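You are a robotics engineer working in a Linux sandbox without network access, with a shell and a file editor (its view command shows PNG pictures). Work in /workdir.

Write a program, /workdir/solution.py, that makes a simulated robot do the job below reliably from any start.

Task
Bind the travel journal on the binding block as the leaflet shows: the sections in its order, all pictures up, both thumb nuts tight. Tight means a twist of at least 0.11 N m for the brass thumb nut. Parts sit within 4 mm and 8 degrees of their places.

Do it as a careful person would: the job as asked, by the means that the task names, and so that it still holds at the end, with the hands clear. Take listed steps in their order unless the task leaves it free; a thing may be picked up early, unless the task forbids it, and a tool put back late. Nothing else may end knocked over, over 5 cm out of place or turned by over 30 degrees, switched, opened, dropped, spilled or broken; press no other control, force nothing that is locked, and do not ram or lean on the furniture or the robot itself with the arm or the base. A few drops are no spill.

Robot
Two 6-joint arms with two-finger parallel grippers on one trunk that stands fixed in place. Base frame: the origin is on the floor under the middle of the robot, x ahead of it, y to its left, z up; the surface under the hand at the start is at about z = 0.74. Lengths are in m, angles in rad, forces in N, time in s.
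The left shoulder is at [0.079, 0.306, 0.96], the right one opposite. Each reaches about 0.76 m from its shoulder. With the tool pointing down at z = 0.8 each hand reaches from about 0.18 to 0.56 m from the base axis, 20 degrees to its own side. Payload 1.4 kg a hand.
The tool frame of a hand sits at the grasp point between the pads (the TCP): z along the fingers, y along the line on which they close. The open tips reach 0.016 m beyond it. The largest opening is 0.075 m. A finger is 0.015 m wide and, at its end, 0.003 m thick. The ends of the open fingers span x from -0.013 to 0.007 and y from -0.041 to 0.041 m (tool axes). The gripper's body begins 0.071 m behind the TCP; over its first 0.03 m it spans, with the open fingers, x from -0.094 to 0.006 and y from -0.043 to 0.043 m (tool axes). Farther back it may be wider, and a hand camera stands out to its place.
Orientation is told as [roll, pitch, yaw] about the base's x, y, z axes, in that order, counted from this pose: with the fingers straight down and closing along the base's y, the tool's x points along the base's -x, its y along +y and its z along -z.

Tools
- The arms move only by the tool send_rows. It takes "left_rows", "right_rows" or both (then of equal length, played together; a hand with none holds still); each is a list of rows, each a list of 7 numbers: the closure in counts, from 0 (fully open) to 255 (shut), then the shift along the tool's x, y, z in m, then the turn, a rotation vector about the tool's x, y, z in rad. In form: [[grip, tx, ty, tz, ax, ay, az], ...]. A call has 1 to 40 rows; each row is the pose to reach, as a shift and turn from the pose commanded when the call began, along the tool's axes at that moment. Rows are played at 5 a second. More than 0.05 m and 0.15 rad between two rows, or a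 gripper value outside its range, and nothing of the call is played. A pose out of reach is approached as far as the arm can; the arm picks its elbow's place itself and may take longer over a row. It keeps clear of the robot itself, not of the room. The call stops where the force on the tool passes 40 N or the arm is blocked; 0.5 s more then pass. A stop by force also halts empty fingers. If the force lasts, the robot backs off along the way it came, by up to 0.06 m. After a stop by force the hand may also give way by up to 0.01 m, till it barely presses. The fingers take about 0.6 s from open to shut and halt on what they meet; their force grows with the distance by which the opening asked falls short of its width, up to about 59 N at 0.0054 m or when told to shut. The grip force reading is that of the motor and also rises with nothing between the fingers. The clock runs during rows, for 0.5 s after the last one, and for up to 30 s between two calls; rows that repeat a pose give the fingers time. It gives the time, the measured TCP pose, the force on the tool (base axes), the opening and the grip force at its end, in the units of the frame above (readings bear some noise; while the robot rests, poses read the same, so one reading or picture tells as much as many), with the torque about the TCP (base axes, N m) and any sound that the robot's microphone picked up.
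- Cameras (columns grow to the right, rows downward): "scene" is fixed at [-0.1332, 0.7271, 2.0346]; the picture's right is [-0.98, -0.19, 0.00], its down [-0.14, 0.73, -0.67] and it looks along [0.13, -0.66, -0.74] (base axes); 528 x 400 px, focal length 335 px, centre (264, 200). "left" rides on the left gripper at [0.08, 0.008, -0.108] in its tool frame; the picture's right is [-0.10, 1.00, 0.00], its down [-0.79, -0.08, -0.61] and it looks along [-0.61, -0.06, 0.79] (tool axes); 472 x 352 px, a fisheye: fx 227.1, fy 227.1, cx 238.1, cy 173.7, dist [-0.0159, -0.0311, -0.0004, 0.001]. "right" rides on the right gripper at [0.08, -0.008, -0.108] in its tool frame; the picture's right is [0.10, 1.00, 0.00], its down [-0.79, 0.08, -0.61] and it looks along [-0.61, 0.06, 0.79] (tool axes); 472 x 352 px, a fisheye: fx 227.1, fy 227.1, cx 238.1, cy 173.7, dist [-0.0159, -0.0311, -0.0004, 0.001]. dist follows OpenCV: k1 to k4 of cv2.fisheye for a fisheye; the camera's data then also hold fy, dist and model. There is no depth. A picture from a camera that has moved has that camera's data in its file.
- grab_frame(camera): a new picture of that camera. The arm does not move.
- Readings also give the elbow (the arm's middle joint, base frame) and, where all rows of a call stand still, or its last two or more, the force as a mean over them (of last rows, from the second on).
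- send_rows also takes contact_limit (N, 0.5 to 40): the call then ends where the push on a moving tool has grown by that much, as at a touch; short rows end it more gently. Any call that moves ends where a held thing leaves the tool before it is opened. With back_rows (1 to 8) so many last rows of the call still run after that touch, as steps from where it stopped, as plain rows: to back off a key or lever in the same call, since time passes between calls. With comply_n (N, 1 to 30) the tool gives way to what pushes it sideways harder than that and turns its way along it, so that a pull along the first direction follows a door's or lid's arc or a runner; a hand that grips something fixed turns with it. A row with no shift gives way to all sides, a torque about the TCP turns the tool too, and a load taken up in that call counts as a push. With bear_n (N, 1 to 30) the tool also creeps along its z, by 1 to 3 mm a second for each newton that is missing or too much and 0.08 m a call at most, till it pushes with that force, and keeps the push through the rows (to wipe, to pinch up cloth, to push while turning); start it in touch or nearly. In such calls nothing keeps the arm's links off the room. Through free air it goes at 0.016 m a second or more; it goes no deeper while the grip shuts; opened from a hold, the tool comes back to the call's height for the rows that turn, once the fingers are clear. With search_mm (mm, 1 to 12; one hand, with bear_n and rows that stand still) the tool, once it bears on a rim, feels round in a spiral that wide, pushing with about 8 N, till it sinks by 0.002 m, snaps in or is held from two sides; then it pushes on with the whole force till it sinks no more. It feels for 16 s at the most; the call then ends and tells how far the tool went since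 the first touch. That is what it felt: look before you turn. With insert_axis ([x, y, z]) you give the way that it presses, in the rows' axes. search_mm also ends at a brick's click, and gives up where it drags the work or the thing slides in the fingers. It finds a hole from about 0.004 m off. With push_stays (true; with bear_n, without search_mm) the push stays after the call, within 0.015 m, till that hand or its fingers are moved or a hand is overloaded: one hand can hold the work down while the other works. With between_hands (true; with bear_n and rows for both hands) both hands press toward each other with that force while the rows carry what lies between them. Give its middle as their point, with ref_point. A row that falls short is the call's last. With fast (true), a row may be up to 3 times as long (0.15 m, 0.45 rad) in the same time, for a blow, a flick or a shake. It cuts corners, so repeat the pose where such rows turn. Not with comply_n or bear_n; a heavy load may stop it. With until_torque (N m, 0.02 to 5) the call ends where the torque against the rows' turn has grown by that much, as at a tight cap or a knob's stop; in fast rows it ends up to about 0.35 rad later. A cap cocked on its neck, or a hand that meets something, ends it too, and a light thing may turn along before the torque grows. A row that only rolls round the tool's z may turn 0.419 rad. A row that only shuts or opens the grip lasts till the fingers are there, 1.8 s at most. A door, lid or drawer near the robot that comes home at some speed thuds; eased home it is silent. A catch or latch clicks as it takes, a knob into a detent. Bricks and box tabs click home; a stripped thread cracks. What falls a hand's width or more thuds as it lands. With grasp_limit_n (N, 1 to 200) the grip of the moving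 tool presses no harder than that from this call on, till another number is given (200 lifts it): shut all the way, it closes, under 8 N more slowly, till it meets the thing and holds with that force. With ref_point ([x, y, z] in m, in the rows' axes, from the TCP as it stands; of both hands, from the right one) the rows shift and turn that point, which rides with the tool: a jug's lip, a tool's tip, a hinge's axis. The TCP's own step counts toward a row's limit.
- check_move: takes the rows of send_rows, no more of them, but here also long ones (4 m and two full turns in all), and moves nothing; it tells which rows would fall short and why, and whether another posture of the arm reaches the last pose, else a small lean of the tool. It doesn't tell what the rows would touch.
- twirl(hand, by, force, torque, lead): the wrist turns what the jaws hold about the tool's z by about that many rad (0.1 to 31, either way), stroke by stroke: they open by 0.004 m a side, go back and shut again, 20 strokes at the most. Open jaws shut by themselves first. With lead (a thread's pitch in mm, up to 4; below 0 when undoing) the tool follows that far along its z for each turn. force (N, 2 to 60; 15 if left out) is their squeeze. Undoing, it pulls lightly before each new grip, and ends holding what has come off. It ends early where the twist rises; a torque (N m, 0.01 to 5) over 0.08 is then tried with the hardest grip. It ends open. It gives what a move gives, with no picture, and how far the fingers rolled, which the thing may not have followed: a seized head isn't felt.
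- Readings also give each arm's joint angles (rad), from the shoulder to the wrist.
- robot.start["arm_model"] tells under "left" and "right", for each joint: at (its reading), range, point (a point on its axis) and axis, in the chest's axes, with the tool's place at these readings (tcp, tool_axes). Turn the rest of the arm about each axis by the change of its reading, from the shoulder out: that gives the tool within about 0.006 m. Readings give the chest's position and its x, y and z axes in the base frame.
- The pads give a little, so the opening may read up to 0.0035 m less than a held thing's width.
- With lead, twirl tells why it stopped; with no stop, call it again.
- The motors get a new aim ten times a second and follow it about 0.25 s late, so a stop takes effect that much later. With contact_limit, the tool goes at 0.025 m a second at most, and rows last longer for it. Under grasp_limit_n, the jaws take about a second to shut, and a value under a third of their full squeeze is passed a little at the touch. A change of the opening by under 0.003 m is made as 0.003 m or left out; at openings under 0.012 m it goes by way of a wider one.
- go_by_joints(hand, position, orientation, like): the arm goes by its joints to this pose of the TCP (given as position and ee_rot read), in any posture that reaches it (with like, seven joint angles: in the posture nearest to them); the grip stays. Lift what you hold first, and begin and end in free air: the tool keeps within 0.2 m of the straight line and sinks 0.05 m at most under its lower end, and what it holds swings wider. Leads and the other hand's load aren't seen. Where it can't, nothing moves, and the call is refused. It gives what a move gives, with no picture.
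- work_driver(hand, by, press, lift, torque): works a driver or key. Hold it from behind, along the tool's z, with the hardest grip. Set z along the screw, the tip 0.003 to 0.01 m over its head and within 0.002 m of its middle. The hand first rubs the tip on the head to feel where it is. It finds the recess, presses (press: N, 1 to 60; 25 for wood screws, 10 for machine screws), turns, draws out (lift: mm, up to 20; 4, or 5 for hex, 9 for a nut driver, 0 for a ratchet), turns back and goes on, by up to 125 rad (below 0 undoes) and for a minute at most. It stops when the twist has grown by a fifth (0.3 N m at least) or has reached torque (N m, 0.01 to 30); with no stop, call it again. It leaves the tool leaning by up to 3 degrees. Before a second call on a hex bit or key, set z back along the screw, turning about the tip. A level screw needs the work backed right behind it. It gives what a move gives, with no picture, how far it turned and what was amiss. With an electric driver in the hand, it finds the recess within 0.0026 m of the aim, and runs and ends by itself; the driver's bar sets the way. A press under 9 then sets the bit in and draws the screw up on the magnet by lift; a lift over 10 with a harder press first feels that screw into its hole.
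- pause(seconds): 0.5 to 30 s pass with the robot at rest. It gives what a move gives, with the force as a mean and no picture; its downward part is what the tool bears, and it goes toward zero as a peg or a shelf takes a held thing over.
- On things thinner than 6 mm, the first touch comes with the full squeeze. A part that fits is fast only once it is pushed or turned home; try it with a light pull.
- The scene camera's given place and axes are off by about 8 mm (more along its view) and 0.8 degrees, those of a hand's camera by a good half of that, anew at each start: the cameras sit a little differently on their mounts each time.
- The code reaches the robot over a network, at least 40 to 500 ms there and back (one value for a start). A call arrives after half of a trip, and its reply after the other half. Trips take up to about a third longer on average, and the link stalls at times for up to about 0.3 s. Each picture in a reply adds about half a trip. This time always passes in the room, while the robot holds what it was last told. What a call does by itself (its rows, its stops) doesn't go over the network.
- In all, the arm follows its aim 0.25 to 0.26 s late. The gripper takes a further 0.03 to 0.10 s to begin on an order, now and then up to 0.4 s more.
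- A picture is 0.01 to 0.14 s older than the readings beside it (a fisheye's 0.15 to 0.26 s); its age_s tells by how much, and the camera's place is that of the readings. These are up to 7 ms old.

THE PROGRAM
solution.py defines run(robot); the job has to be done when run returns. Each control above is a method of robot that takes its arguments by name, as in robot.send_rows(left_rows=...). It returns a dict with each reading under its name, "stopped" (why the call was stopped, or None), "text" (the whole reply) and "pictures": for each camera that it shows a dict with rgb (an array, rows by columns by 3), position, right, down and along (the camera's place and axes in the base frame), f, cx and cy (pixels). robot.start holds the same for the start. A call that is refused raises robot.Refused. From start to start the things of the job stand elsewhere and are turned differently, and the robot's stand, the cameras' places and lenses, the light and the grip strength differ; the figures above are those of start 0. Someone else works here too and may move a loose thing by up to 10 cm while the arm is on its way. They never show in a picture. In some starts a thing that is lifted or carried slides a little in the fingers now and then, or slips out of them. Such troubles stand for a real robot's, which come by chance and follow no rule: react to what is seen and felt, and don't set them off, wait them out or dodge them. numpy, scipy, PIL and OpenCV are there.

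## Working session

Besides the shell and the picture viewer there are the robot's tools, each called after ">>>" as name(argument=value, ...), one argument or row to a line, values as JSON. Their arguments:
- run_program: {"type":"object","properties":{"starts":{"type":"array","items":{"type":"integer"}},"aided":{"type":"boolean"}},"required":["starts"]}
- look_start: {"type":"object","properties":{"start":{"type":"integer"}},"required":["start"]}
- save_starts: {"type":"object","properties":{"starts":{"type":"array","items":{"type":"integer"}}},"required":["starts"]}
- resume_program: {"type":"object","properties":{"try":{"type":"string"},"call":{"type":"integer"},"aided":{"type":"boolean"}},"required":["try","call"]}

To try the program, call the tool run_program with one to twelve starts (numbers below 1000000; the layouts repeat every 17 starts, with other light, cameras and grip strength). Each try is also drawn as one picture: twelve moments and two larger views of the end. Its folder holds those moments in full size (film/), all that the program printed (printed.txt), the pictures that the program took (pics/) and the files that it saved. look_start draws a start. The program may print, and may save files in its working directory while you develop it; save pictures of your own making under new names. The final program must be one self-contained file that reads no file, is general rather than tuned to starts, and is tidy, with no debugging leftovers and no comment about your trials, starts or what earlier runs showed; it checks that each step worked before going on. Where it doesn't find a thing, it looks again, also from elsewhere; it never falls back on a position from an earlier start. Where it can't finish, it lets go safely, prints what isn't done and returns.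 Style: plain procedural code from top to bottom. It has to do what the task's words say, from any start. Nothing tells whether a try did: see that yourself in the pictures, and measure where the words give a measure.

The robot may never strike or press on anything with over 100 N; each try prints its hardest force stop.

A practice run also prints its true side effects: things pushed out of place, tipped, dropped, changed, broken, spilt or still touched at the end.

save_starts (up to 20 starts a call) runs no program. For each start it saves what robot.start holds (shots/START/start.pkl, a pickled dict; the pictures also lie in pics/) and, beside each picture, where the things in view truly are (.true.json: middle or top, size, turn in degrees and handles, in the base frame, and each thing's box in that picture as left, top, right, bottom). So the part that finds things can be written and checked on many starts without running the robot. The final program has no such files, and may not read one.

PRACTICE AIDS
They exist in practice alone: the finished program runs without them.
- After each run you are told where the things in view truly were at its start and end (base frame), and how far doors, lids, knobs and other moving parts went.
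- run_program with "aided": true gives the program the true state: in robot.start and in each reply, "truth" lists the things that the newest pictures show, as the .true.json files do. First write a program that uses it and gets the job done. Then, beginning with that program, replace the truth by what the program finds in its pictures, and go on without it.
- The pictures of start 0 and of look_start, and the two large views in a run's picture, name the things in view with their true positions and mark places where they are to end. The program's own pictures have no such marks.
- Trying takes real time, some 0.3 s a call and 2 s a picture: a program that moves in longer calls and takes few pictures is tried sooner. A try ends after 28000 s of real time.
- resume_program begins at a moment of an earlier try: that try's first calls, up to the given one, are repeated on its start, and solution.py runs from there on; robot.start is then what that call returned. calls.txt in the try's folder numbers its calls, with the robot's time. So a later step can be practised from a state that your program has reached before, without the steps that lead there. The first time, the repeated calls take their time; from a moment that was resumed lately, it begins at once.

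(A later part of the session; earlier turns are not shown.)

>>> run_program(
  starts=[6,14,16,2],
  aided=true,
)

```text
start 6: the program ran to its end; ended at 1659 s after 685 calls; force stops 0; side effects: none; picture: runs/026_start6/film.png
truly, at the start (base frame, m): binding block middle [0.408, 0.07, 0.755], turned -91.0 degrees; brass post bar middle [0.561, -0.361, 0.77], turned 125.0 degrees; black back cover middle [0.257, 0.059, 0.756], turned -86.0 degrees; purple journal section middle [0.386, -0.15, 0.756], turned -89.0 degrees; yellow journal section middle [0.278, 0.28, 0.756], turned -90.0 degrees; teal journal section middle [0.542, 0.281, 0.756], turned -90.0 degrees; red journal section middle [0.474, -0.148, 0.756], turned -89.0 degrees; green journal section middle [0.366, 0.28, 0.756], turned -90.0 degrees; pink journal section middle [0.562, -0.146, 0.756], turned -89.0 degrees; blue journal section middle [0.454, 0.281, 0.756], turned -90.0 degrees; orange journal section middle [0.298, -0.151, 0.756], turned -89.0 degrees; brown front cover middle [0.566, 0.052, 0.756], turned -73.0 degrees; leather washer middle [0.385, -0.288, 0.758], turned 90.0 degrees; leather washer middle [0.435, -0.288, 0.758], turned 90.0 degrees; brass thumb nut middle [0.26, -0.354, 0.746], turned 176.0 degrees; brass thumb nut middle [0.323, -0.002, 0.746], turned 9.0 degrees
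truly, at the end (base frame, m): binding block middle [0.408, 0.07, 0.755], turned -91.0 degrees; brass post bar middle [0.409, 0.143, 0.796], turned 88.0 degrees; black back cover middle [0.407, 0.07, 0.772], turned -91.0 degrees; purple journal section middle [0.407, 0.07, 0.775], turned -91.0 degrees; yellow journal section middle [0.408, 0.07, 0.779], turned -92.0 degrees; teal journal section middle [0.407, 0.07, 0.783], turned -92.0 degrees; red journal section middle [0.408, 0.07, 0.787], turned -92.0 degrees; green journal section middle [0.407, 0.07, 0.791], turned -91.0 degrees; pink journal section middle [0.407, 0.07, 0.795], turned -91.0 degrees; blue journal section middle [0.407, 0.07, 0.799], turned -92.0 degrees; orange journal section middle [0.406, 0.07, 0.803], turned -92.0 degrees; brown front cover middle [0.406, 0.07, 0.807], turned -92.0 degrees; leather washer middle [0.427, 0.143, 0.811], turned 107.0 degrees; leather washer middle [0.391, 0.144, 0.811], turned 114.0 degrees; brass thumb nut middle [0.391, 0.144, 0.82], turned 86.0 degrees; brass thumb nut middle [0.427, 0.142, 0.82], turned -88.0 degrees
truly, parts that move: white card box left side turns from 90 (shut) to 0 (open) degrees: 0 at the start, 0 to 0 on the way, 0 at the end; white card box left back ear turns from 90 (shut) to 0 (open) degrees: 0 at the start, 0 to 0 on the way, 0 at the end; white card box left front ear turns from 90 (shut) to 0 (open) degrees: -0 at the start, -0 to -0 on the way, -0 at the end
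The journal is bound.
calls 685 t 1659 pictures 149 mishaps 1

start 14: the program ran to its end; ended at 1868 s after 763 calls; force stops 0; side effects: none; picture: runs/026_start14/film.png
truly, at the start (base frame, m): binding block middle [0.407, 0.027, 0.755], turned -74.0 degrees; brass post bar middle [0.385, -0.405, 0.77], turned 15.0 degrees; black back cover middle [0.279, 0.053, 0.756], turned -89.0 degrees; purple journal section middle [0.361, -0.195, 0.756], turned -90.0 degrees; yellow journal section middle [0.27, 0.273, 0.756], turned -80.0 degrees; teal journal section middle [0.53, 0.318, 0.756], turned -80.0 degrees; red journal section middle [0.449, -0.195, 0.756], turned -90.0 degrees; green journal section middle [0.357, 0.288, 0.756], turned -80.0 degrees; pink journal section middle [0.537, -0.195, 0.756], turned -90.0 degrees; blue journal section middle [0.444, 0.303, 0.756], turned -80.0 degrees; orange journal section middle [0.273, -0.195, 0.756], turned -90.0 degrees; brown front cover middle [0.55, 0.023, 0.756], turned -90.0 degrees; leather washer middle [0.382, -0.322, 0.758], turned 91.0 degrees; leather washer middle [0.432, -0.322, 0.758], turned 91.0 degrees; brass thumb nut middle [0.491, -0.404, 0.746], turned 81.0 degrees; brass thumb nut middle [0.21, -0.135, 0.746], turned -151.0 degrees
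truly, at the end (base frame, m): binding block middle [0.407, 0.027, 0.755], turned -74.0 degrees; black back cover middle [0.353, -0.092, 0.744], turned -61.0 degrees; purple journal section middle [0.357, -0.09, 0.748], turned -59.0 degrees; yellow journal section middle [0.356, -0.091, 0.751], turned -59.0 degrees; teal journal section middle [0.356, -0.091, 0.755], turned -59.0 degrees; red journal section middle [0.356, -0.091, 0.759], turned -59.0 degrees; green journal section middle [0.356, -0.091, 0.763], turned -59.0 degrees; pink journal section middle [0.356, -0.091, 0.767], turned -59.0 degrees; blue journal section middle [0.355, -0.092, 0.771], turned -60.0 degrees; orange journal section middle [0.356, -0.092, 0.775], turned -59.0 degrees; brown front cover middle [0.356, -0.092, 0.779], turned -60.0 degrees; brass thumb nut middle [0.491, -0.404, 0.746], turned 81.0 degrees; red paint tube middle [0.325, -0.499, 0.75], turned -82.0 degrees; yellow paint tube middle [0.4, -0.499, 0.75], turned -96.0 degrees; fittings board middle [0.392, -0.341, 0.749], turned -81.0 degrees; white card box left front ear middle [0.314, -0.631, 0.741], turned to -0.0 degrees (shut 90.0, open 0.0)
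truly, parts that move: white card box left front ear turns from 90 (shut) to 0 (open) degrees: -0 at the start, -0 to -0 on the way, -0 at the end
Stopped, as a pose is out of the left arm's reach. Not done: the first nut on; the second nut on; the stack evened up; the first nut tight; the second nut tight; the first nut tight; the stack evened up again.
calls 763 t 1868 pictures 220 mishaps 7

start 16: the program ran to its end; ended at 1061 s after 476 calls; force stops 0; side effects: none; picture: runs/026_start16/film.png
truly, at the start (base frame, m): binding block middle [0.407, 0.175, 0.755], turned -101.0 degrees; brass post bar middle [0.617, -0.264, 0.77], turned 134.0 degrees; black back cover middle [0.257, 0.216, 0.756], turned -90.0 degrees; purple journal section middle [0.36, -0.044, 0.756], turned -94.0 degrees; yellow journal section middle [0.293, 0.458, 0.756], turned -99.0 degrees; teal journal section middle [0.554, 0.417, 0.756], turned -99.0 degrees; red journal section middle [0.447, -0.05, 0.756], turned -94.0 degrees; green journal section middle [0.38, 0.444, 0.756], turned -99.0 degrees; pink journal section middle [0.535, -0.057, 0.756], turned -94.0 degrees; blue journal section middle [0.467, 0.431, 0.756], turned -99.0 degrees; orange journal section middle [0.272, -0.037, 0.756], turned -94.0 degrees; brown front cover middle [0.548, 0.215, 0.756], turned -96.0 degrees; leather washer middle [0.385, -0.188, 0.758], turned 90.0 degrees; leather washer middle [0.435, -0.188, 0.758], turned 90.0 degrees; brass thumb nut middle [0.258, -0.226, 0.746], turned -117.0 degrees; brass thumb nut middle [0.217, 0.076, 0.746], turned -103.0 degrees
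truly, at the end (base frame, m): binding block middle [0.407, 0.175, 0.755], turned -101.0 degrees; brass post bar middle [0.397, 0.127, 0.8], turned -86.0 degrees; black back cover middle [0.257, 0.216, 0.756], turned -90.0 degrees; purple journal section middle [0.36, -0.044, 0.756], turned -94.0 degrees; yellow journal section middle [0.293, 0.458, 0.756], turned -99.0 degrees; teal journal section middle [0.554, 0.417, 0.756], turned -99.0 degrees; red journal section middle [0.447, -0.05, 0.756], turned -94.0 degrees; green journal section middle [0.38, 0.444, 0.756], turned -99.0 degrees; pink journal section middle [0.535, -0.057, 0.756], turned -94.0 degrees; blue journal section middle [0.467, 0.431, 0.756], turned -99.0 degrees; orange journal section middle [0.272, -0.037, 0.756], turned -94.0 degrees; brown front cover middle [0.548, 0.215, 0.756], turned -96.0 degrees; leather washer middle [0.385, -0.188, 0.758], turned 90.0 degrees; leather washer middle [0.435, -0.188, 0.758], turned 90.0 degrees; brass thumb nut middle [0.258, -0.226, 0.746], turned -117.0 degrees; brass thumb nut middle [0.217, 0.076, 0.746], turned -103.0 degrees
truly, parts that move: white card box left side turns from 90 (shut) to 0 (open) degrees: 0 at the start, 0 to 0 on the way, 0 at the end; white card box left back ear turns from 90 (shut) to 0 (open) degrees: 0 at the start, 0 to 0 on the way, 0 at the end; white card box left lid wing turns from 90 (shut) to 0 (open) degrees: 0 at the start, 0 to 0 on the way, 0 at the end; white card box left front ear turns from 90 (shut) to 0 (open) degrees: -0 at the start, -0 to -0 on the way, -0 at the end; white card box front wall turns from 90 (shut) to 0 (open) degrees: -0 at the start, -0 to -0 on the way, -0 at the end
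Stopped, as the bar is not to be found. Not done: the post bar in its pocket; the back cover laid on; the purple section laid on; the yellow section laid on; the teal section laid on; the red section laid on; the green section laid on; the pink section laid on; the blue section laid on; the orange section laid on; the front cover laid on; the first washer on; the second washer on; the first nut on; the second nut on; the stack evened up; the first nut tight; the second nut tight; the first nut tight; the stack evened up again.
calls 476 t 1061 pictures 212 mishaps 6

start 2: the program ran to its end; ended at 2635 s after 1043 calls; force stops 0; side effects: none; picture: runs/026_start2/film.png
truly, at the start (base frame, m): binding block middle [0.507, 0.015, 0.755], turned -97.0 degrees; brass post bar middle [0.347, -0.328, 0.77], turned -156.0 degrees; black back cover middle [0.361, 0.006, 0.756], turned -77.0 degrees; purple journal section middle [0.461, -0.195, 0.756], turned -90.0 degrees; yellow journal section middle [0.394, 0.313, 0.756], turned -107.0 degrees; teal journal section middle [0.646, 0.234, 0.756], turned -107.0 degrees; red journal section middle [0.549, -0.195, 0.756], turned -90.0 degrees; green journal section middle [0.478, 0.286, 0.756], turned -107.0 degrees; pink journal section middle [0.637, -0.195, 0.756], turned -90.0 degrees; blue journal section middle [0.562, 0.26, 0.756], turned -107.0 degrees; orange journal section middle [0.373, -0.195, 0.756], turned -90.0 degrees; brown front cover middle [0.634, 0.033, 0.756], turned -78.0 degrees; leather washer middle [0.518, -0.328, 0.758], turned 91.0 degrees; leather washer middle [0.568, -0.328, 0.758], turned 91.0 degrees; brass thumb nut middle [0.708, -0.383, 0.746],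 turned -103.0 degrees; brass thumb nut middle [0.402, -0.423, 0.746], turned 36.0 degrees
truly, at the end (base frame, m): binding block middle [0.507, 0.015, 0.755], turned -96.0 degrees; brass post bar middle [0.425, 0.095, 0.771], turned 89.0 degrees; black back cover middle [0.427, 0.022, 0.773], turned -89.0 degrees; purple journal section middle [0.426, 0.023, 0.769], turned -89.0 degrees; yellow journal section middle [0.424, 0.022, 0.765], turned -90.0 degrees; teal journal section middle [0.422, 0.023, 0.761], turned -91.0 degrees; red journal section middle [0.422, 0.022, 0.757], turned -91.0 degrees; green journal section middle [0.42, 0.023, 0.754], turned -92.0 degrees; pink journal section middle [0.42, 0.023, 0.75], turned -92.0 degrees; blue journal section middle [0.417, 0.023, 0.746], turned -93.0 degrees; orange journal section middle [0.409, 0.027, 0.742], turned -99.0 degrees; brown front cover middle [0.507, 0.017, 0.772], turned -96.0 degrees; leather washer middle [0.534, 0.086, 0.776], turned 173.0 degrees; leather washer middle [0.568, -0.327, 0.758], turned 91.0 degrees; brass thumb nut middle [0.708, -0.383, 0.746], turned -103.0 degrees; red paint tube middle [0.425, -0.499, 0.75], turned -82.0 degrees
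truly, parts that move: white card box left front ear turns from 90 (shut) to 0 (open) degrees: -0 at the start, -0 to -0 on the way, -0 at the end
Stopped, as a pose is out of the left arm's reach. Not done: the first washer on; the second washer on; the first nut on; the second nut on; the stack evened up; the first nut tight; the second nut tight; the first nut tight; the stack evened up again.
calls 1043 t 2635 pictures 335 mishaps 10
```

```bash
cd /workdir; cat st.sh; for s in 6 14 16 2; do echo == $s; grep -n "!!\|STOPPED\|SOUND\|REFUSED" runs/026_start$s/trace.txt | cut -c1-170 | head -24; done
```

```text
# st.sh RUN fromstep tostep : condensed trace between checkpoints
f=runs/$1/trace.txt
n=$(grep -n "checkpoint $2\$" $f | cut -d: -f1); m=$(grep -n "checkpoint $3\$" $f | cut -d: -f1); [ -z "$m" ] && m='$'
sed -n "${n},${m}p" $f | grep -v "fit_outline\|settle\|look_at_block${4:+\\|$4}" | cut -c1-125 | awk '/swing/ {s=s" "$NF; next} {if (s!="") print "   swing:" s; s=""; print}'
== 6
291: 277    633  !! lay_plate: the orange sticks on the posts
== 14
390: 347    835  !! put_washer: the first washer is not on its post
572: 520   1199  !! put_nut: the first nut does not go over its post
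703: 689   1679  !! put_nut: the first nut could not be taken
734: 753   1847   !! inspect_small: a pose is out of the left arm's reach
738: 755   1851   !! inspect_small: a pose is out of the left arm's reach
742: 757   1855   !! inspect_small: a pose is out of the left arm's reach
746: 759   1858   !! inspect_small: a pose is out of the left arm's reach
== 16
40: 162    398  !! set_bar: the bar is not to be found
45: 224    529  !! set_bar: the bar is not to be found
50: 286    659  !! set_bar: the bar is not to be found
55: 348    789  !! set_bar: the bar is not to be found
60: 410    918  !! set_bar: the bar is not to be found
65: 472   1048  !! set_bar: the bar is not to be found
== 2
447: 443   1086  !! lay_plate: the pink does not go over the posts
494: 487   1188  !! lay_plate: the blue sticks on the posts
576: 557   1345  !! lay_plate: the front does not lie on the stack
596: 573   1382  !! look_at_block: the block is not where it was
666: 639   1553  !! put_washer: the first washer is not on its post
693: 719   1772  !! put_washer: a pose is out of the left arm's reach
712: 783   1935  !! put_washer: a pose is out of the left arm's reach
757: 911   2294  !! put_washer: a pose is out of the left arm's reach
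776: 975   2460  !! put_washer: a pose is out of the left arm's reach
798:1039   2625  !! put_washer: a pose is out of the left arm's reach
```

```bash
cd /workdir && sed -n 1,75p runs/026_start16/trace.txt | cut -c1-150
```

```text
   0      0 survey 
  68    185 ## checkpoint 0
  68    185 set_bar 
  68    185  inspect_small bar
  71    194   fit_small  -> fit s0.88 v1.00 m0.88 <616.8 -263.2 740.0 y134.1 l0.1>
  73    201   fit_small  -> fit s0.84 v1.00 m0.76 <616.2 -263.8 739.1 y132.9 l0.2>
  73    201   fit_small  -> fit s0.87 v1.00 m0.87 <616.9 -263.2 739.9 y134.2 l0.3>
  73    201   fit_small  -> fit s0.84 v1.00 m0.78 <616.4 -263.6 738.9 y132.9 l0.4>
  73    201   inspect_small -> True
  73    201  stand_bar_on_block (,)
  73    201   plan_move  -> R c2.3 p[ 0.  0. 40.] t32 r0 y180 via<396.7 127.1 775.0 y-86.7 l0.0>
  73    201   plan_move  -> R c4.2 p[ 0.  0. 40.] t24 r0 y180 via<516.0 -264.0 745.0 y180.0 l0.0>
  73    201   pick bar R c2.3 p[ 0.  0. 40.] t32 r0 y180 via<396.7 127.1 775.0 y-86.7 l0.0>
  75    208    fit_small  -> fit s0.87 v1.00 m0.87 <617.1 -260.5 739.1 y133.5 l0.0>
  75    208    see bar -> <617.1 -260.5 739.1 y133.5 l0.0>
  77    213    settle  -> 0.7879
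  78    215    shut -> 40.9
  80    217    see_held  -> 0.0006504
  80    217    pick -> True
  83    229   see_held  -> 0.0006987
  83    229   fit_outline  -> fit s0.96 v0.52 m0.00 <408.4 176.8 773.5 y-102.0 l0.2>
  83    229   fit_outline  -> fit s0.98 v0.52 m0.00 <408.5 176.4 773.7 y-102.0 l0.7>
  83    229   fit_outline  -> fit s0.98 v0.52 m0.00 <407.5 176.2 772.5 y-102.0 l0.1>
  83    229   see block 0.15 -> <407.5 176.2 772.5 y-102.0 l0.0>
  83    229   look_at_block  -> (,<407.5 176.2 772.5 y-102.0 l0.0>)
  83    229   put_down 
  85    233    see_held  -> 0.0004147
  88    240  plan_move  -> L c0.0 p[ 0.  0. 40.] t8 r0 y-0
  88    240  pick bar L c0.0 p[ 0.  0. 40.] t8 r0 y-0
  91    252   fit_small  -> fit s0.79 v1.00 m0.35 <396.6 127.4 770.7 y-86.6 l0.6>
  91    252   see bar -> None
  91    252   pick -> False
  91    252  inspect_small bar
  93    256   fit_small  -> fit s0.87 v1.00 m0.48 <398.3 127.0 769.6 y-85.8 l0.4>
  95    260   fit_small  -> fit s0.83 v1.00 m0.33 <398.7 127.8 768.5 y-87.1 l0.1>
  95    260   inspect_small -> False
 103    279  likely_places (,,,) bar -> ()
 132    334  likely_places . bar -> () (3s cpu)
 162    398  likely_places . bar -> () (4s cpu)
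 162    398  !! set_bar: the bar is not to be found
 162    398 free_hands 
 164    406 set_bar 
 194    465  likely_places . bar -> () (3s cpu)
 224    529  likely_places . bar -> () (3s cpu)
 224    529  !! set_bar: the bar is not to be found
 224    529 free_hands 
 226    536 set_bar 
 256    594  likely_places . bar -> () (3s cpu)
 286    659  likely_places . bar -> () (3s cpu)
 286    659  !! set_bar: the bar is not to be found
 286    659 free_hands 
 288    666 set_bar 
 318    724  likely_places . bar -> () (3s cpu)
 348    789  likely_places . bar -> () (4s cpu)
 348    789  !! set_bar: the bar is not to be found
 348    789 free_hands 
 350    796 set_bar 
 380    854  likely_places . bar -> () (3s cpu)
 410    918  likely_places . bar -> () (3s cpu)
 410    918  !! set_bar: the bar is not to be found
 410    918 free_hands 
 412    925 set_bar 
 442    984  likely_places . bar -> () (3s cpu)
 472   1048  likely_places . bar -> () (3s cpu)
 472   1048  !! set_bar: the bar is not to be found
 472   1048 clear_away 
 472   1048  free_hands 
 476   1061 ## checkpoint 1
 476   1061 ## checkpoint end
```

```bash
cd /workdir && cat src/42_spotting.py; sed -n 20,70p dv.py
```

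```text
# ---------------------------------------------------------------- spotting the small parts

TRAY_Z, BOARD_Z, PEG_Z = 0.744, 0.748, 0.756
LYING_BAR = pose((0, 0, 0.009), turn((0, np.radians(97), 0)))
LYING_NUT = pose((0, 0, NUT_RADIUS), turn((0, np.pi / 2, 0)))
BAR_INSIDE = np.vstack([patch(-0.005, 0.005, -0.022, 0.022, 0.01) + (0, 0, 0.003),
                        [(0, y, z) for y in (POST_Y, -POST_Y) for z in np.linspace(0.014, 0.054, 6)]])
BAR_OUTSIDE = np.vstack([border(-0.015, 0.015, -0.033, 0.033, 0.015), [(0, y, 0.068) for y in (POST_Y, -POST_Y)],
                         [(0, y, z) for y in (-0.028, 0, 0.028) for z in (0.03, 0.05)]])
STANDING = np.array([0.004, 0.004, 0.002, 0.005, 0.005, 0.08])


def step_up(x):
    return np.clip(0.5 + x, 0, 1)


def brass_share(image):
    """How surely each pixel shows brass rather than wood, paint or the table."""
    red = image[..., 0] + 0.02
    green, depth = image[..., 1] / red, (1.25 * image[..., 1] - image[..., 2]) / red
    return (step_up((depth - 0.545) / 0.06) * step_up((0.95 - green) / 0.08) * step_up((green - 0.66) / 0.06)
            * step_up((red - 0.4) / 0.2)).astype(np.float32)


def ring(radius, z, count=10):
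    angles = np.arange(count) * 2 * np.pi / count
    return np.stack([radius * np.cos(angles), radius * np.sin(angles), np.full(count, z)], 1)


def brass_blobs(view):
    """The middle pixel of each patch of brass nearby, and its area in square millimetres."""
    share = cv2.GaussianBlur(brass_share(view.image), (0, 0), 1.0) * view.clear
    _, _, stats, middles = cv2.connectedComponentsWithStats((share > 0.4).astype(np.uint8))
    away = np.linalg.norm(on_plane(view, middles[1:], BOARD_Z) - view.T[:3, 3], axis=1)
    areas = stats[1:, cv2.CC_STAT_AREA] * (1000 * away / view.lens.f) ** 2
    return share, [(pixel, area) for pixel, area, d in zip(middles[1:], areas, away) if d < 0.42 and 25 < area < 3000]


def dark_spots(view, z):
    """Places at this height where a dark spot has a brighter, warm ring all round it."""
    plan = from_above(view, z, 0.001, farthest=0.36)
    grey = cv2.GaussianBlur(plan.image.sum(-1), (0, 0), 1.0)
    steps = np.round(ring(5.5, 0, 8)[:, :2]).astype(int)
    around = np.sort([np.roll(grey * plan.clear, step, (0, 1)) for step in steps], 0)
    warm = cv2.blur(plan.image[..., 0] - plan.image[..., 2], (11, 11)) > 0.2
    depth = (around[1] - cv2.blur(grey, (3, 3))) / (around[4] + 0.3) * warm * (around[0] > 0) * plan.clear
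    peaks = np.argwhere((depth > 0.04) & (depth == cv2.dilate(depth, np.ones((9, 9), np.uint8))))
    return [plan.points[i, j] for i, j in sorted(peaks.tolist(), key=lambda at: -depth[at[0], at[1]])[:12]]


def bar_guesses(view, share, pixel):
    """The standing and the lying pose that best cover a patch of brass."""
    guesses = []
    places = on_plane(view, pixel, TABLE_Z + 0.01) + patch(-0.035, 0.035, -0.035, 0.035, 0.0035) - 0.01 * UP
    for stance, span in ((np.eye(4), np.pi), (LYING_BAR, 2 * np.pi)):
        best = []
        for yaw in np.arange(0, span, np.pi / 15):
            T = flat_pose(0, 0, 0, yaw) @ stance
            inside, outside = (sample(share, project(view, places[:, None] + apply(T, points))).mean(1)
                               for points in (BAR_INSIDE, BAR_OUTSIDE))
            score = inside - 0.6 * outside
            best.append((score.max(), shifted(T, places[score.argmax()])))
        score, T = max(best, key=lambda b: b[0])
        guesses += [T] if score > 0.25 else []
    return guesses


def small_guesses(view, kind):
    if kind == "washer":
        return [pose(p - UP * WASHER_HEIGHT / 2) for p in dark_spots(view, PEG_Z + WASHER_HEIGHT)]
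    share, blobs = brass_blobs(view)
    if kind == "bar":
        return [T for pixel, area in blobs if area > 120 for T in bar_guesses(view, share, pixel)]
    middles = [on_plane(view, pixel, TABLE_Z + 0.007) for pixel, area in blobs if area < 500]
    return ([pose(p) for p in middles] + [pose(p - UP * NUT_HEIGHT / 2) for p in dark_spots(view, TABLE_Z + NUT_HEIGHT)]
            + [flat_pose(p[0], p[1], TABLE_Z, yaw) @ LYING_NUT for p in middles for yaw in np.arange(4) * np.pi / 4])


def material_fit(view, T, kind):
    """How well the colours on and round a small part at this pose suit it, from 0 to 1."""
    def shown(points):
        pixels = project(view, apply(T, points))
        return sample(view.image, pixels)[sample(view.clear, pixels) > 0.99]

    eye = apply(inverse(T), view.T[:3, 3])
    if kind == "bar":
        inside, outside = shown(BAR_INSIDE), shown(BAR_OUTSIDE)
    else:
        half, radius = (NUT_HEIGHT / 2, NUT_RADIUS) if kind == "nut" else (WASHER_HEIGHT / 2, WASHER_RADIUS)
        side = ring(radius, 0, 24)
        inside = shown(np.vstack([ring(0.69 * radius, np.copysign(half, eye[2]))]
                                 + [side[unit(side) @ unit(eye * (1, 1, 0)) > 0.6]] * (kind == "nut")))
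        outside = shown(ring(2 * radius, 0))
    if len(inside) < 4 or len(outside) < 4:
        return 0.0
    if kind == "washer":
        red, green, blue = np.median(inside, 0)
        tan = step_up((green / red - 0.69) / 0.06) * step_up((0.73 - blue / red) / 0.1)
        return tan * (1 - brass_share(inside).mean())
    glare = 0.7 * (inside[:, 1] * GREY > 215)
    return float(np.clip(1.5 * (np.maximum(brass_share(inside), glare).mean() - brass_share(outside).mean()), 0, 1))


def fit_small(view, T, kind, spread=STANDING):
    """Fits a small part's outline; its merit, from 0 to 1, counts edges and colours."""
    lying = abs(T[2, 2]) < 0.7
    spread = np.r_[spread[:5], 0.3] if lying and kind == "nut" else spread
    scale = view.lens.f / np.linalg.norm(T[:3, 3] - view.T[:3, 3])
    fit = fit_outline(view, T, outline_of(kind), spread, (max(0.004 * scale, 3), max(0.0025 * scale, 2.5), 2, 2))
    fit.merit = fit.support * material_fit(view, fit.T, kind) * min(fit.seen / 0.8, 1) if fit.count else 0.0
    return fit


def spot_small(view, kind):
    """All that looks like a bar, a nut or a washer in a picture, the likeliest first."""
    found = []
    for fit in sorted((fit_small(view, T, kind) for T in small_guesses(view, kind)), key=lambda fit: -fit.merit):
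        if fit.merit > 0.3 and all(distance(fit.T, other.T) > 0.012 for other in found):
            found.append(fit)
    return found


def slid_to(view, T, z):
    """The pose moved along the line of sight to this height."""
    ray = T[:3, 3] - view.T[:3, 3]
    return shifted(T, ray * (z - T[2, 3]) / ray[2])


def table_height(T, kind):
    """The height of a small part's frame when it rests on the table in this stance."""
    lying = abs(T[2, 2]) < 0.7
    return TABLE_Z + {"bar": 0.009 * lying, "nut": NUT_RADIUS if lying else NUT_HEIGHT / 2, "washer": WASHER_HEIGHT / 2}[kind]


def agreed_places(sightings, kind):
    """Poses at which the lines of sight of several views meet, each with its weight, the weightiest first."""
    places = []
    while sightings and len(places) < 5:
        eyes = np.array([view.T[:3, 3] for view, _ in sightings])
        rays = unit(np.array([fit.T[:3, 3] for _, fit in sightings]) - eyes)
        merits = np.array([fit.merit for _, fit in sightings]) ** 3
        options = []
        for view, fit in sightings:
            for rise in np.arange(0, 0.075, 0.001):
                T = slid_to(view, fit.T, table_height(fit.T, kind) + rise)
                misses = np.linalg.norm(np.cross(T[:3, 3] - eyes, rays), axis=1)
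                weight = merits @ np.exp(-0.5 * (misses / 0.002) ** 2) * (1 - 3 * rise) + 0.3 * fit.merit ** 3
                options.append(Record(T=T, weight=weight, misses=misses))
        places.append(max(options, key=lambda option: option.weight))
        sightings = [s for s, miss in zip(sightings, places[-1].misses) if miss > 0.008]
    return places
    for v in V: v.mount=M[v.hand]; v.T=v.tool@v.mount; v.clear=clear_mask(v.lens,v.mount,v.opening)
    return V
def draw(view,items,sc=3,box=None,mask=True):
    rgb=view.rgb.copy()
    if mask: rgb[...,2]=np.where(view.clear>0,rgb[...,2],np.maximum(rgb[...,2],110))
    im=cv2.resize(rgb[...,::-1],None,fx=sc,fy=sc,interpolation=cv2.INTER_CUBIC)
    for uv,col in items:
        for u in np.reshape(uv,(-1,2)): cv2.circle(im,tuple(np.round(((u+0.5)*sc-0.5)*16).astype(int).tolist()),16,col,-1,cv2.LINE_AA,shift=4)
    if box is not None: x,y,w,h=[int(b*sc) for b in box]; im=im[max(y,0):y+h,max(x,0):x+w]
    return np.ascontiguousarray(im[::-1,::-1])
def fitpts(view,f):
    if not f.count: return []
    return [(f.found.pixels[f.good],(0,255,0)),(f.found.pixels[~f.good],(0,0,255))]
def sheet(ims,out,cols):
    H=max(i.shape[0] for i in ims); W=max(i.shape[1] for i in ims)
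    ims=[cv2.copyMakeBorder(i,0,H-i.shape[0]+2,0,W-i.shape[1]+2,0) for i in ims]
    while len(ims)%cols: ims.append(np.zeros_like(ims[0]))
    cv2.imwrite(out,np.vstack([np.hstack(ims[i:i+cols]) for i in range(0,len(ims),cols)]))
COLS=[(200,0,0),(0,140,0),(0,0,220),(160,0,160),(0,140,200),(120,120,0),(0,0,0),(120,120,120)]
def plot(series,w=300,h=260,title='',line=True):
    im=np.full((h,w,3),255,np.uint8); X=np.concatenate([s[0] for s in series]); Y=np.concatenate([s[1] for s in series])
    x0,x1,y0,y1=X.min(),X.max()+1e-9,Y.min(),Y.max()+1e-9
    f=lambda x,y:(int(30+(x-x0)/(x1-x0)*(w-36)),int(h-16-(y-y0)/(y1-y0)*(h-30)))
    def ticks(a,b):
        s=10**np.floor(np.log10((b-a)/2.5)); s*=[1,2,5][int(np.searchsorted([2,5],(b-a)/2.5/s))]; return np.arange(np.ceil(a/s),b/s)*s
    for t in ticks(x0,x1): cv2.line(im,f(t,y0),f(t,y1),(220,220,220)); cv2.putText(im,f'{t:g}',(f(t,y0)[0]-8,h-3),0,0.35,(0,0,0))
    for t in ticks(y0,y1): cv2.line(im,f(x0,t),f(x1,t),(220,220,220)); cv2.putText(im,f'{t:g}',(1,f(x0,t)[1]+3),0,0.35,(0,0,0))
    for k,(x,y) in enumerate(series):
        P=[f(a,b) for a,b in zip(x,y)]
        if line: cv2.polylines(im,[np.array(P)],False,COLS[k%8],1,cv2.LINE_AA)
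        for p in P: cv2.circle(im,p,1+(not line),COLS[k%8],-1)
    cv2.putText(im,title,(34,11),0,0.4,(0,0,0)); return im
def rect(view,P,z,u0,u1,v0,v1,res=0.00025,grid=10):
    U,W=np.meshgrid(np.arange(u0,u1,res)+res/2,np.arange(v1,v0,-res)-res/2); uv=project(view,apply(P,np.stack([U,W,U*0+z],-1)))
    im=cv2.remap(view.rgb,uv.astype(np.float32),None,cv2.INTER_CUBIC)[...,::-1].copy(); ov=im.copy()
    for x in range(int(np.ceil(u0*1000/grid))*grid,int(u1*1000)+1,grid):
        c=int(round((x/1000-u0)/res)); cv2.line(ov,(c,0),(c,9999),(255,255,255) if x else (0,255,255))
        if x%(2*grid)==0: cv2.putText(im,str(x),(c+2,10),0,0.4,(255,255,255));cv2.putText(ov,str(x),(c+2,10),0,0.4,(255,255,255))
    for y in range(int(np.ceil(v0*1000/grid))*grid,int(v1*1000)+1,grid):
        c=int(round((v1-y/1000)/res)); cv2.line(ov,(0,c),(9999,c),(255,255,255) if y else (0,255,255))
        if y%(2*grid)==0: cv2.putText(im,str(y),(2,c-2),0,0.4,(255,255,255));cv2.putText(ov,str(y),(2,c-2),0,0.4,(255,255,255))
    return cv2.addWeighted(im,0.7,ov,0.3,0)
NAMES={'black':'back','brown':'front','binding':'block'}
def truth_poses(T):
    out={}
    for t in T:
        if 'yaw' not in t: continue
        n=t['name'].split()[0]; n=NAMES.get(n,n)
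        if 'section' in t['name'] or 'cover' in t['name']: out[n]=flat_pose(*t['centre'][:2],t['centre'][2]+0.002,np.radians(t['yaw']))
        elif n=='block': out[n]=flat_pose(*t['centre'][:2],0.77,np.radians(t['yaw']))
    return out
```

```bash
cd /workdir && ./st.sh 026_start14 11 14 "plan_move" | head -130
```

```text
 294    709 ## checkpoint 11
 294    709 put_washer first washer [-73.  18.   0.]
 294    709  inspect_small first washer
 297    719   fit_small  -> fit s1.00 v1.00 m1.00 <380.2 -323.2 758.8 y-0.0 l0.0>
 299    726   fit_small  -> fit s1.00 v1.00 m1.00 <380.6 -322.8 758.7 y-0.0 l0.0>
 299    726   inspect_small -> True
 299    726  pick first washer R c0.7 p[0. 0. 0.] t-10 r0 y-90
 301    735   fit_small  -> fit s1.00 v1.00 m1.00 <379.8 -322.8 758.6 y0.0 l0.0>
 301    735   see first washer -> <379.8 -322.8 758.6 y0.0 l0.0>
 305    744   shut -> 17.3
 307    746   see_held  -> 0.0008125
 307    746   pick -> True
 309    753  see_held  -> 2.846e-05
 309    753  see block 0.15 -> <405.8 30.7 769.8 y-74.4 l0.0>
 313    762  enter  -> 0.007143
 315    765  see_held  -> 3.681e-05
 315    765  see block 0.15 -> <406.0 32.2 770.3 y-74.6 l0.0>
 319    775  enter  -> 0.006097
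 321    778  see_held  -> 4.621e-05
 321    778  see block 0.15 -> <405.7 32.5 770.9 y-74.4 l0.0>
 324    786  enter  -> 0.004881
 326    788  see_held  -> 0.0006523
 326    788  see block 0.15 -> <405.9 32.9 770.9 y-74.4 l0.0>
 330    798  enter  -> 0.004129
 332    800  see_held  -> 2.396e-05
 332    800  see block 0.15 -> <405.4 32.3 770.8 y-74.5 l0.0>
 337    812  enter  -> 0.003708
 339    814  see_held  -> 1.179e-05
 339    814  see block 0.15 -> <405.3 32.8 769.8 y-74.5 l0.0>
 341    821  enter  -> 0.002911
 344    824  fit_small  -> fit s0.36 v1.00 m0.00 <404.3 109.5 810.5 y-74.5 l0.0>
 347    835  fit_small  -> fit s0.45 v1.00 m0.35 <406.3 108.1 811.0 y-74.5 l0.0>
 347    835  !! put_washer: the first washer is not on its post
 347    835 free_hands 
 349    839 put_washer first washer [-73.  18.   0.]
 349    839  inspect_small first washer
 351    844   fit_small  -> fit s0.00 v0.15 m0.00 <403.8 110.1 824.2 y30.0 l0.6>
 353    850   fit_small  -> fit s0.18 v1.00 m0.00 <351.1 157.5 758.3 y3.1 l0.0>
 353    850   inspect_small -> True
 353    850  pick first washer L c0.3 p[0. 0. 0.] t10 r0 y-0
 355    855   fit_small  -> fit s1.00 v1.00 m1.00 <350.6 154.8 742.1 y10.8 l0.1>
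 355    855   see first washer -> <350.6 154.8 742.1 y10.8 l0.1>
 360    865   shut -> 17.0
 362    867   see_held  -> 0.0019
 362    867   pick -> True
 364    872  see_held  -> 9.208e-05
 364    872  see block 0.15 -> <407.6 24.9 770.4 y-73.9 l0.0>
 370    885  enter  -> 0.0005782
 373    888  fit_small  -> fit s0.88 v1.00 m0.79 <404.8 100.5 812.8 y-73.9 l0.0>
 373    888 ## checkpoint 12
 373    888 put_washer second washer [-73. -18.   0.]
 373    888  inspect_small second washer
 376    898   fit_small  -> fit s1.00 v1.00 m1.00 <429.4 -323.7 758.5 y-0.0 l0.0>
 378    905   fit_small  -> fit s1.00 v1.00 m1.00 <429.8 -322.4 759.2 y-0.0 l0.0>
 378    905   inspect_small -> True
 378    905  pick second washer R c0.2 p[0. 0. 0.] t0 r0 y-90
 380    913   fit_small  -> fit s0.94 v1.00 m0.94 <429.8 -321.6 758.6 y0.0 l0.0>
 380    913   see second washer -> <429.8 -321.6 758.6 y0.0 l0.0>
 385    923   shut -> 17.3
 387    926   see_held  -> 0.001287
 387    926   pick -> True
 389    932  see_held  -> 7.317e-05
 389    932  see block 0.15 -> <407.6 25.2 771.2 y-74.2 l0.0>
 392    940  enter  -> -0.001665
 395    944  fit_small  -> fit s0.82 v1.00 m0.78 <370.1 90.9 814.2 y-74.1 l0.0>
 395    944 ## checkpoint 13
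 395    944 put_nut first nut [-73.  18.   0.]
 395    944  inspect_small first nut
 397    951   fit_small  -> fit s0.87 v1.00 m0.87 <207.2 -135.6 750.7 y-0.5 l0.0>
 399    956   fit_small  -> fit s0.92 v1.00 m0.92 <208.6 -136.3 750.3 y-0.2 l0.0>
 399    956   inspect_small -> True
 399    956  pick first nut R c0.8 p[0. 0. 0.] t-10 r0 y-15
 401    963   fit_small  -> fit s0.89 v1.00 m0.32 <209.0 -135.0 747.3 y-0.0 l0.0>
 401    963   see first nut -> None
 401    963   pick -> False
 401    963  inspect_small first nut
 403    968   fit_small  -> fit s0.87 v1.00 m0.87 <208.1 -135.8 749.5 y0.4 l0.0>
 405    974   fit_small  -> fit s0.92 v1.00 m0.92 <207.9 -136.2 750.3 y0.6 l0.0>
 405    974   inspect_small -> True
 405    974  pick first nut R c2.2 p[0. 0. 0.] t0 r0 y30 via<336.0 -36.0 751.5 y-80.0 l0.0>
 407    979   fit_small  -> fit s0.00 v1.00 m0.00 <208.6 -135.7 746.5 y0.6 l0.0>
 407    979   see first nut -> None
 407    979   pick -> False
 407    979  inspect_small first nut
 409    985   fit_small  -> fit s0.87 v1.00 m0.87 <207.1 -135.8 749.9 y0.4 l0.0>
 411    990   fit_small  -> fit s0.89 v1.00 m0.89 <208.4 -136.4 750.2 y-0.1 l0.0>
 411    990   inspect_small -> True
 411    990  pick first nut R c2.4 p[0. 0. 0.] t-10 r0 y-30
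 413    997   fit_small  -> fit s0.66 v1.00 m0.19 <209.3 -135.3 747.0 y0.1 l0.0>
 413    997   see first nut -> None
 413    997   pick -> False
 413    997  inspect_small first nut
 415   1003   fit_small  -> fit s0.92 v1.00 m0.92 <207.8 -136.5 749.9 y0.2 l0.0>
 417   1009   fit_small  -> fit s0.89 v1.00 m0.89 <207.6 -136.1 750.3 y0.2 l0.0>
 417   1009   inspect_small -> True
 417   1009  pick first nut R c1.2 p[0. 0. 0.] t-20 r0 y30
 419   1014   fit_small  -> fit s0.95 v1.00 m0.95 <207.1 -136.9 754.6 y0.2 l0.0>
 419   1014   see first nut -> <207.1 -136.9 754.6 y0.2 l0.0>
 422   1021   shut -> 15.0
 424   1024   see_held  -> 0.0007756
 424   1024   pick -> True
 426   1031  see_held  -> 0
 426   1031  see block 0.15 -> <407.2 25.7 770.0 y-74.2 l0.0>
 430   1040  enter  -> 0.005839
 432   1043  see_held  -> 0.0003372
 432   1043  see block 0.15 -> <406.9 25.7 770.0 y-74.4 l0.0>
 440   1058  enter  -> 0.009271
 442   1061  see_held  -> 0.0001954
 442   1061  see block 0.15 -> <407.3 26.6 770.0 y-74.3 l0.0>
 450   1076  enter  -> 0.008187
 452   1078  see_held  -> 0.0002759
 452   1078  see block 0.15 -> <407.8 26.6 770.0 y-74.3 l0.0>
 460   1093  enter  -> 0.008774
 462   1096  see_held  -> 0.0003606
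 462   1096  see block 0.15 -> <406.2 25.7 770.6 y-74.2 l0.0>
 470   1111  enter  -> 0.0079
 472   1114  see_held  -> 0.0002126
 472   1114  see block 0.15 -> <407.0 26.1 771.5 y-74.3 l0.0>
 480   1129  enter  -> 0.007672
 482   1131  see_held  -> 0.0001018
 482   1131  see block 0.15 -> <406.4 26.3 770.8 y-74.3 l0.0>
 490   1146  enter  -> 0.007531
 492   1149  see_held  -> 0.0001301
 492   1149  see block 0.15 -> <407.1 26.3 770.5 y-74.3 l0.0>
 500   1164  enter  -> 0.00843
 502   1167  see_held  -> 0.0004564
 502   1167  see block 0.15 -> <406.1 25.7 770.5 y-74.2 l0.0>
 510   1182  enter  -> 0.007549
 512   1184  see_held  -> 0.0003941
 512   1184  see block 0.15 -> <407.0 26.2 771.5 y-74.3 l0.0>
```

```bash
cd /workdir && sed -n 70,130p dv.py; cat hd.py; sed -n 1,231p src/20_camera.py | sed -n '95,231p'
```

```text
    return out
def quiet(f,*a):
    import io,contextlib
    with contextlib.redirect_stdout(io.StringIO()): return f(*a)

# ---- dev harness
import os,time,traceback
class Spy:
    def __init__(s,robot,n=0): s.r=robot; s.start=robot.start; s.Refused=robot.Refused; s.n=n; s.last=robot.start; s.t=robot.start.get('time',0); s.truth=robot.start.get('truth'); s.log=[]; s.views=[]; s.tag=''
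    def __getattr__(s,n):
        f=getattr(s.r,n)
        def g(**k):
            s.n+=1
            r=f(**k); s.t=r.get('time',s.t); s.truth=r.get('truth',s.truth)
            if 'left_position' in r: s.last=r
            s.log.append((s.n,n,k,{a:b for a,b in r.items() if a not in('pictures','truth')}))
            if r.get('stopped'): print(f'   [call {s.n} {n} stopped: {r["stopped"]}]')
            return r
        return g
_look=look
def look(job,arm):
    v=_look(job,arm); r=job.robot
    r.views.append(dict(n=r.n,tag=sys._getframe(1).f_code.co_name+':'+r.tag,hand=arm.hand,q=v.q,T=v.T.copy(),rgb=np.round(v.image*GREY).astype(np.uint8),opening=arm.opening,mount=arm.mount,lens=arm.lens,truth=r.truth,held=None if arm.held is None else (arm.held.name,arm.held.T.copy()),things={k:t.T.copy() for k,t in job.things.items()}))
    return v
def checkpoint(job,name):
    r=job.robot; job.robot=None
    pickle.dump((r.n,job),open(f'ck_{name}.pkl','wb')); job.robot=r; print(f'## checkpoint {name} call {r.n} t={r.t}')
def restore(robot,path):
    n,job=pickle.load(open(path,'rb')); job.robot=Spy(robot,n); return job
def finish(job):
    r=job.robot; pickle.dump(dict(views=r.views,log=r.log),open('dev.pkl','wb')); checkpoint(job,'end')
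def loadviews(d,recal=True):
    D=pickle.load(open(f'/workdir/runs/{d}/dev.pkl','rb')); job=pickle.load(open(f'/workdir/runs/{d}/ck_end.pkl','rb'))[1]; V=[]
    for x in D['views']:
        v=Record(**x); v.arm=job.arms[v.hand]; v.image=v.rgb.astype(np.float32)/GREY; v.clear=clear_mask(v.lens,v.arm.mount,v.opening)
        if recal: placed(v)
        V.append(v)
    return job,V,D['log']
def mm(T): return np.round(np.r_[T[:3,3]*1000,np.degrees(yaw_of(T))],1)
def show(V,out='v/a.png',cols=3,sc=1.2):
    ims=[]
    for v in V:
        im=cv2.resize(np.ascontiguousarray(v.rgb[::-1,::-1,::-1]),None,fx=sc,fy=sc,interpolation=cv2.INTER_CUBIC)
        cv2.putText(im,f'{v.n} {v.hand[0]} {v.tag}',(3,14),0,0.45,(0,255,255),1); ims.append(im)
    sheet(ims,out,cols)
def all_truth(job):
    out=[]
    for T in [job.robot.start.get('truth')]+[v['truth'] for v in job.robot.views]:
        for t in T or []:
            if 'centre' in t and not any(o['name']==t['name'] and np.linalg.norm(np.subtract(o['centre'],t['centre']))<0.004 for o in out): out.append(t)
    return out
def report(job):
    T=truth_poses(all_truth(job))
    print('errors',job.errors[:15]*1e3,job.errors[15:]*1e3,len(job.sightings))
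    for n in FLAT_THINGS:
        print(n,(mm(job.things[n].T)-mm(T[n])) if n in job.things and n in T else 'MISSING' if n not in job.things else 'notruth',end='; ')
    print()
def recal(job,V):
    V=[v for v in V if v.tag[:5]!='learn' and 'hand' not in v.tag]
    for it in range(2):
        job.sightings=[]
# hd.py RUN first last: held estimate against truth
from dv import *
job,V,log=loadviews(sys.argv[1],False)
def tr_of(v,name):
    key={'bar':'post bar','back':'back cover','front':'front cover'}.get(name,name.split()[-1])
    return [t for t in v.truth or [] if key in t['name'] and 'centre' in t]
for v in V:
    if int(sys.argv[2])<=v.n<=int(sys.argv[3]) and v.held:
        name,H=v.held; T=v.T@inverse(v.mount)@H
        c=apply(T,(0,0,.0295) if name=='bar' else (0,0,-.002) if name in PAINTS else (0,0,0))
        ts=sorted(tr_of(v,name),key=lambda t:np.linalg.norm(t['centre']-c))
        if ts: t=ts[0]; print(v.n,v.tag,'est-true',(c-t['centre'])*1e3,'true',np.array(t['centre'])*1e3,t['yaw'],t['tilt'],'est',np.degrees(yaw_of(T)).round(1),'lean',np.degrees(T[:2,2]).round(1),'H',H[:3,3]*1e3)

def line_edge(a, b, outward, like, spacing=0.004, sigma=0.35):
    """Sample points of a straight edge; like() rates the colour expected on its inner side."""
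    a, b = np.array(a, float), np.array(b, float)
    count = max(2, int(round(np.linalg.norm(b - a) / spacing)))
    points = a + ((np.arange(count) + 0.5) / count)[:, None] * (b - a)
    return Record(points=points, tangents=np.tile(unit(b - a), (count, 1)),
                  outward=np.tile(unit(outward), (count, 1)), like=like, sigma=sigma)


def arc_edge(centre, radius, angles, sense, like, sigma=0.35):
    """Sample points of a circle about z; sense is 1 for a disc's rim and -1 for a hole's."""
    radial = np.stack([np.cos(angles), np.sin(angles), np.zeros(len(angles))], 1)
    return Record(points=np.array(centre, float) + radius * radial, tangents=np.cross(UP, radial),
                  outward=sense * radial, like=like, sigma=sigma)


def find_edges(view, T, edges, reach):
    """Searches across each modelled edge point for the picture's edge."""
    sizes = [len(e.points) for e in edges]
    local = np.vstack([e.points for e in edges])
    points = apply(T, local)
    at = project(view, points)
    along = unit(project(view, points + 1e-4 * np.vstack([e.tangents for e in edges]) @ T[:3, :3].T) - at)
    out = project(view, points + 1e-4 * np.vstack([e.outward for e in edges]) @ T[:3, :3].T) - at
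    normal = along[:, ::-1] * (-1, 1)
    normal = normal * np.where((normal * out).sum(1) < 0, -1, 1)[:, None]
    steps = np.arange(-np.ceil(reach) - 2.5, np.ceil(reach) + 2.6, 0.5)
    grid = at[:, None] + steps[None, :, None] * normal[:, None]
    profile = sum(sample(view.image, grid + k * along[:, None]) for k in (-0.8, 0, 0.8)) / 3
    strength = np.linalg.norm(profile[:, 4:] - profile[:, :-4], axis=2)[:, 2:-2]
    likeness = np.vstack([e.like(p) for e, p in zip(edges, np.split(profile, np.cumsum(sizes)[:-1]))])
    clear = sample(view.clear, grid) > 0.99
    offsets = steps[5:-5]
    before, peak, after = strength[:, :-2], strength[:, 1:-1], strength[:, 2:]
    inner, outer = likeness[:, 1:-9], likeness[:, 9:-1]
    score = np.sqrt(peak) * inner * (1.15 - np.minimum(outer / (inner + 1e-3), 1))
    score *= (peak >= before) & (peak > after) & (peak > 0.07) & clear[:, 3:-7] & clear[:, 7:-3]
    score *= (inner > 0.15) * np.exp(-0.5 * (offsets / (0.8 * reach)) ** 2)
    rows, best = np.arange(len(at)), score.argmax(1)
    a, b, c = before[rows, best], peak[rows, best], after[rows, best]
    shift = offsets[best] + 0.25 * (a - c) / np.minimum(a - 2 * b + c, -1e-6)
    middle = len(steps) // 2
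    visible = clear[:, middle - 3:middle + 4].all(1)
    found = visible & (score[rows, best] > 0)
    sigma = np.repeat([e.sigma for e in edges], sizes) * np.hypot(1, 0.2 / np.maximum(b, 1e-3))
    return Record(local=local[found], pixels=(at + shift[:, None] * normal)[found], normal=normal[found],
                  sigma=sigma[found], visible=int(visible.sum()), total=len(at),
                  edge=np.repeat(np.arange(len(edges)), sizes)[found])


def edge_errors(view, T, found):
    """Pixel errors of the found edge points, and how they change as the pose is nudged."""
    points = apply(T, found.local)
    at = project(view, points)
    slope = np.stack([((project(view, points + 1e-5 * e) - at) * found.normal).sum(1) / 1e-5 for e in np.eye(3)], 1)
    return ((found.pixels - at) * found.normal).sum(1), np.hstack([slope, np.cross(points - T[:3, 3], slope)])


def fit_outline(view, T, outline, spread, reaches=(6, 4, 2.5, 2)):
    """Moves a pose till the outline lies on the picture's edges.

    outline(eye) gives the edges for a camera at eye in the thing's frame; spread holds how far
    the pose may be off (six standard deviations, or their covariance).
    """
    spread = np.asarray(spread, float)
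    prior = np.zeros((7, 7))
    prior[:6, :6] = np.diag(spread ** -2.0) if spread.ndim == 1 else np.linalg.inv(spread)
    prior[6, 6] = 0.1 ** -2
    guess, swell = T, 0.0
    for reach in reaches:
        found = find_edges(view, T, outline(apply(inverse(T), view.T[:3, 3])), reach)
        if len(found.local) < 6:
            return Record(T=guess, support=0.0, seen=found.visible / found.total, count=0, info=np.zeros((6, 6)))
        for scale in (reach, 0.5 * reach, max(0.25 * reach, 0.6)):
            errors, slopes = edge_errors(view, T, found)
            errors, slopes = errors - swell, np.c_[slopes, np.ones(len(errors))]
            weights = 1 / ((1 + (errors / scale) ** 2) ** 2 * (found.sigma ** 2 + (0.2 * scale) ** 2))
            info = slopes.T @ (slopes * weights[:, None])
            step = np.linalg.solve(info + prior, slopes.T @ (weights * errors) - prior @ np.r_[difference(T, guess), swell])
            T, swell = nudged(T, step[:6]), swell + step[6]
    good = np.abs(edge_errors(view, T, found)[0] - swell) < 0.9
    info = info[:6, :6] - np.outer(info[:6, 6], info[6, :6]) / (info[6, 6] + prior[6, 6])
    return Record(T=T, support=good.sum() / max(found.visible, 1), seen=found.visible / found.total,
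                  count=int(good.sum()), info=info, found=found, good=good)


def like_paint(colour, dimmest=0.6, brightest=1.55, spread=0.09, sheens=(0,)):
    """Rates colours by their nearness to a paint under dimmer or brighter light, which may burn it out."""
    gains = np.geomspace(dimmest, brightest, 2 + int(np.log(brightest / dimmest) / 0.12))
    shades = np.vstack([np.hypot(gains[:, None] * colour, sheen) for sheen in sheens])
    shades = (np.minimum(shades, 255) / GREY).astype(np.float32)
    sizes = (shades ** 2).sum(1)
    scales = (spread * np.sqrt(sizes) + 0.04) ** -2

    def rate(values):
        misses = ((values ** 2).sum(-1)[..., None] - 2 * values @ shades.T + sizes) * scales
        return np.exp(-0.5 * misses.min(-1))
    return rate


def highest(level):
    """Rates the parts of each profile by a level, from its lowest to its highest."""
    low, high = level.min(-1, keepdims=True), level.max(-1, keepdims=True)
    return 0.05 + 0.95 * (level - low) / (high - low + 1e-3)


def like_any(values):
    return np.ones(values.shape[:-1], np.float32)


def like_darker(values):
    return highest(-values.sum(-1))


def like_brighter(values):
    return highest(values.sum(-1))


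def brassiness(values):
    return values @ np.float32([0.8, 0.4, -1.2]) / (values.sum(-1) + 0.3) ** 0.75


def like_brass(values):
    return highest(brassiness(values))


def finger_edges(opening):
    edges = []
    for sign in (1, -1):
        corners = (FINGER_OUTLINE + (0, opening / 2, 0)) * (1, sign, 1)
        outward = [(0, sign, 0), (0, sign, 0), (0, 0, 1), (0, -sign, 0), (0, -sign, 0), (0, -sign, 0)]
        for a, b, out in zip(corners[:-1], corners[1:], outward):
            trim = 0.08 if np.linalg.norm(b - a) > 0.004 else 0.1
            edges.append(line_edge(a + trim * (b - a), b - trim * (b - a), out, like_darker, 0.003))
    return edges
```

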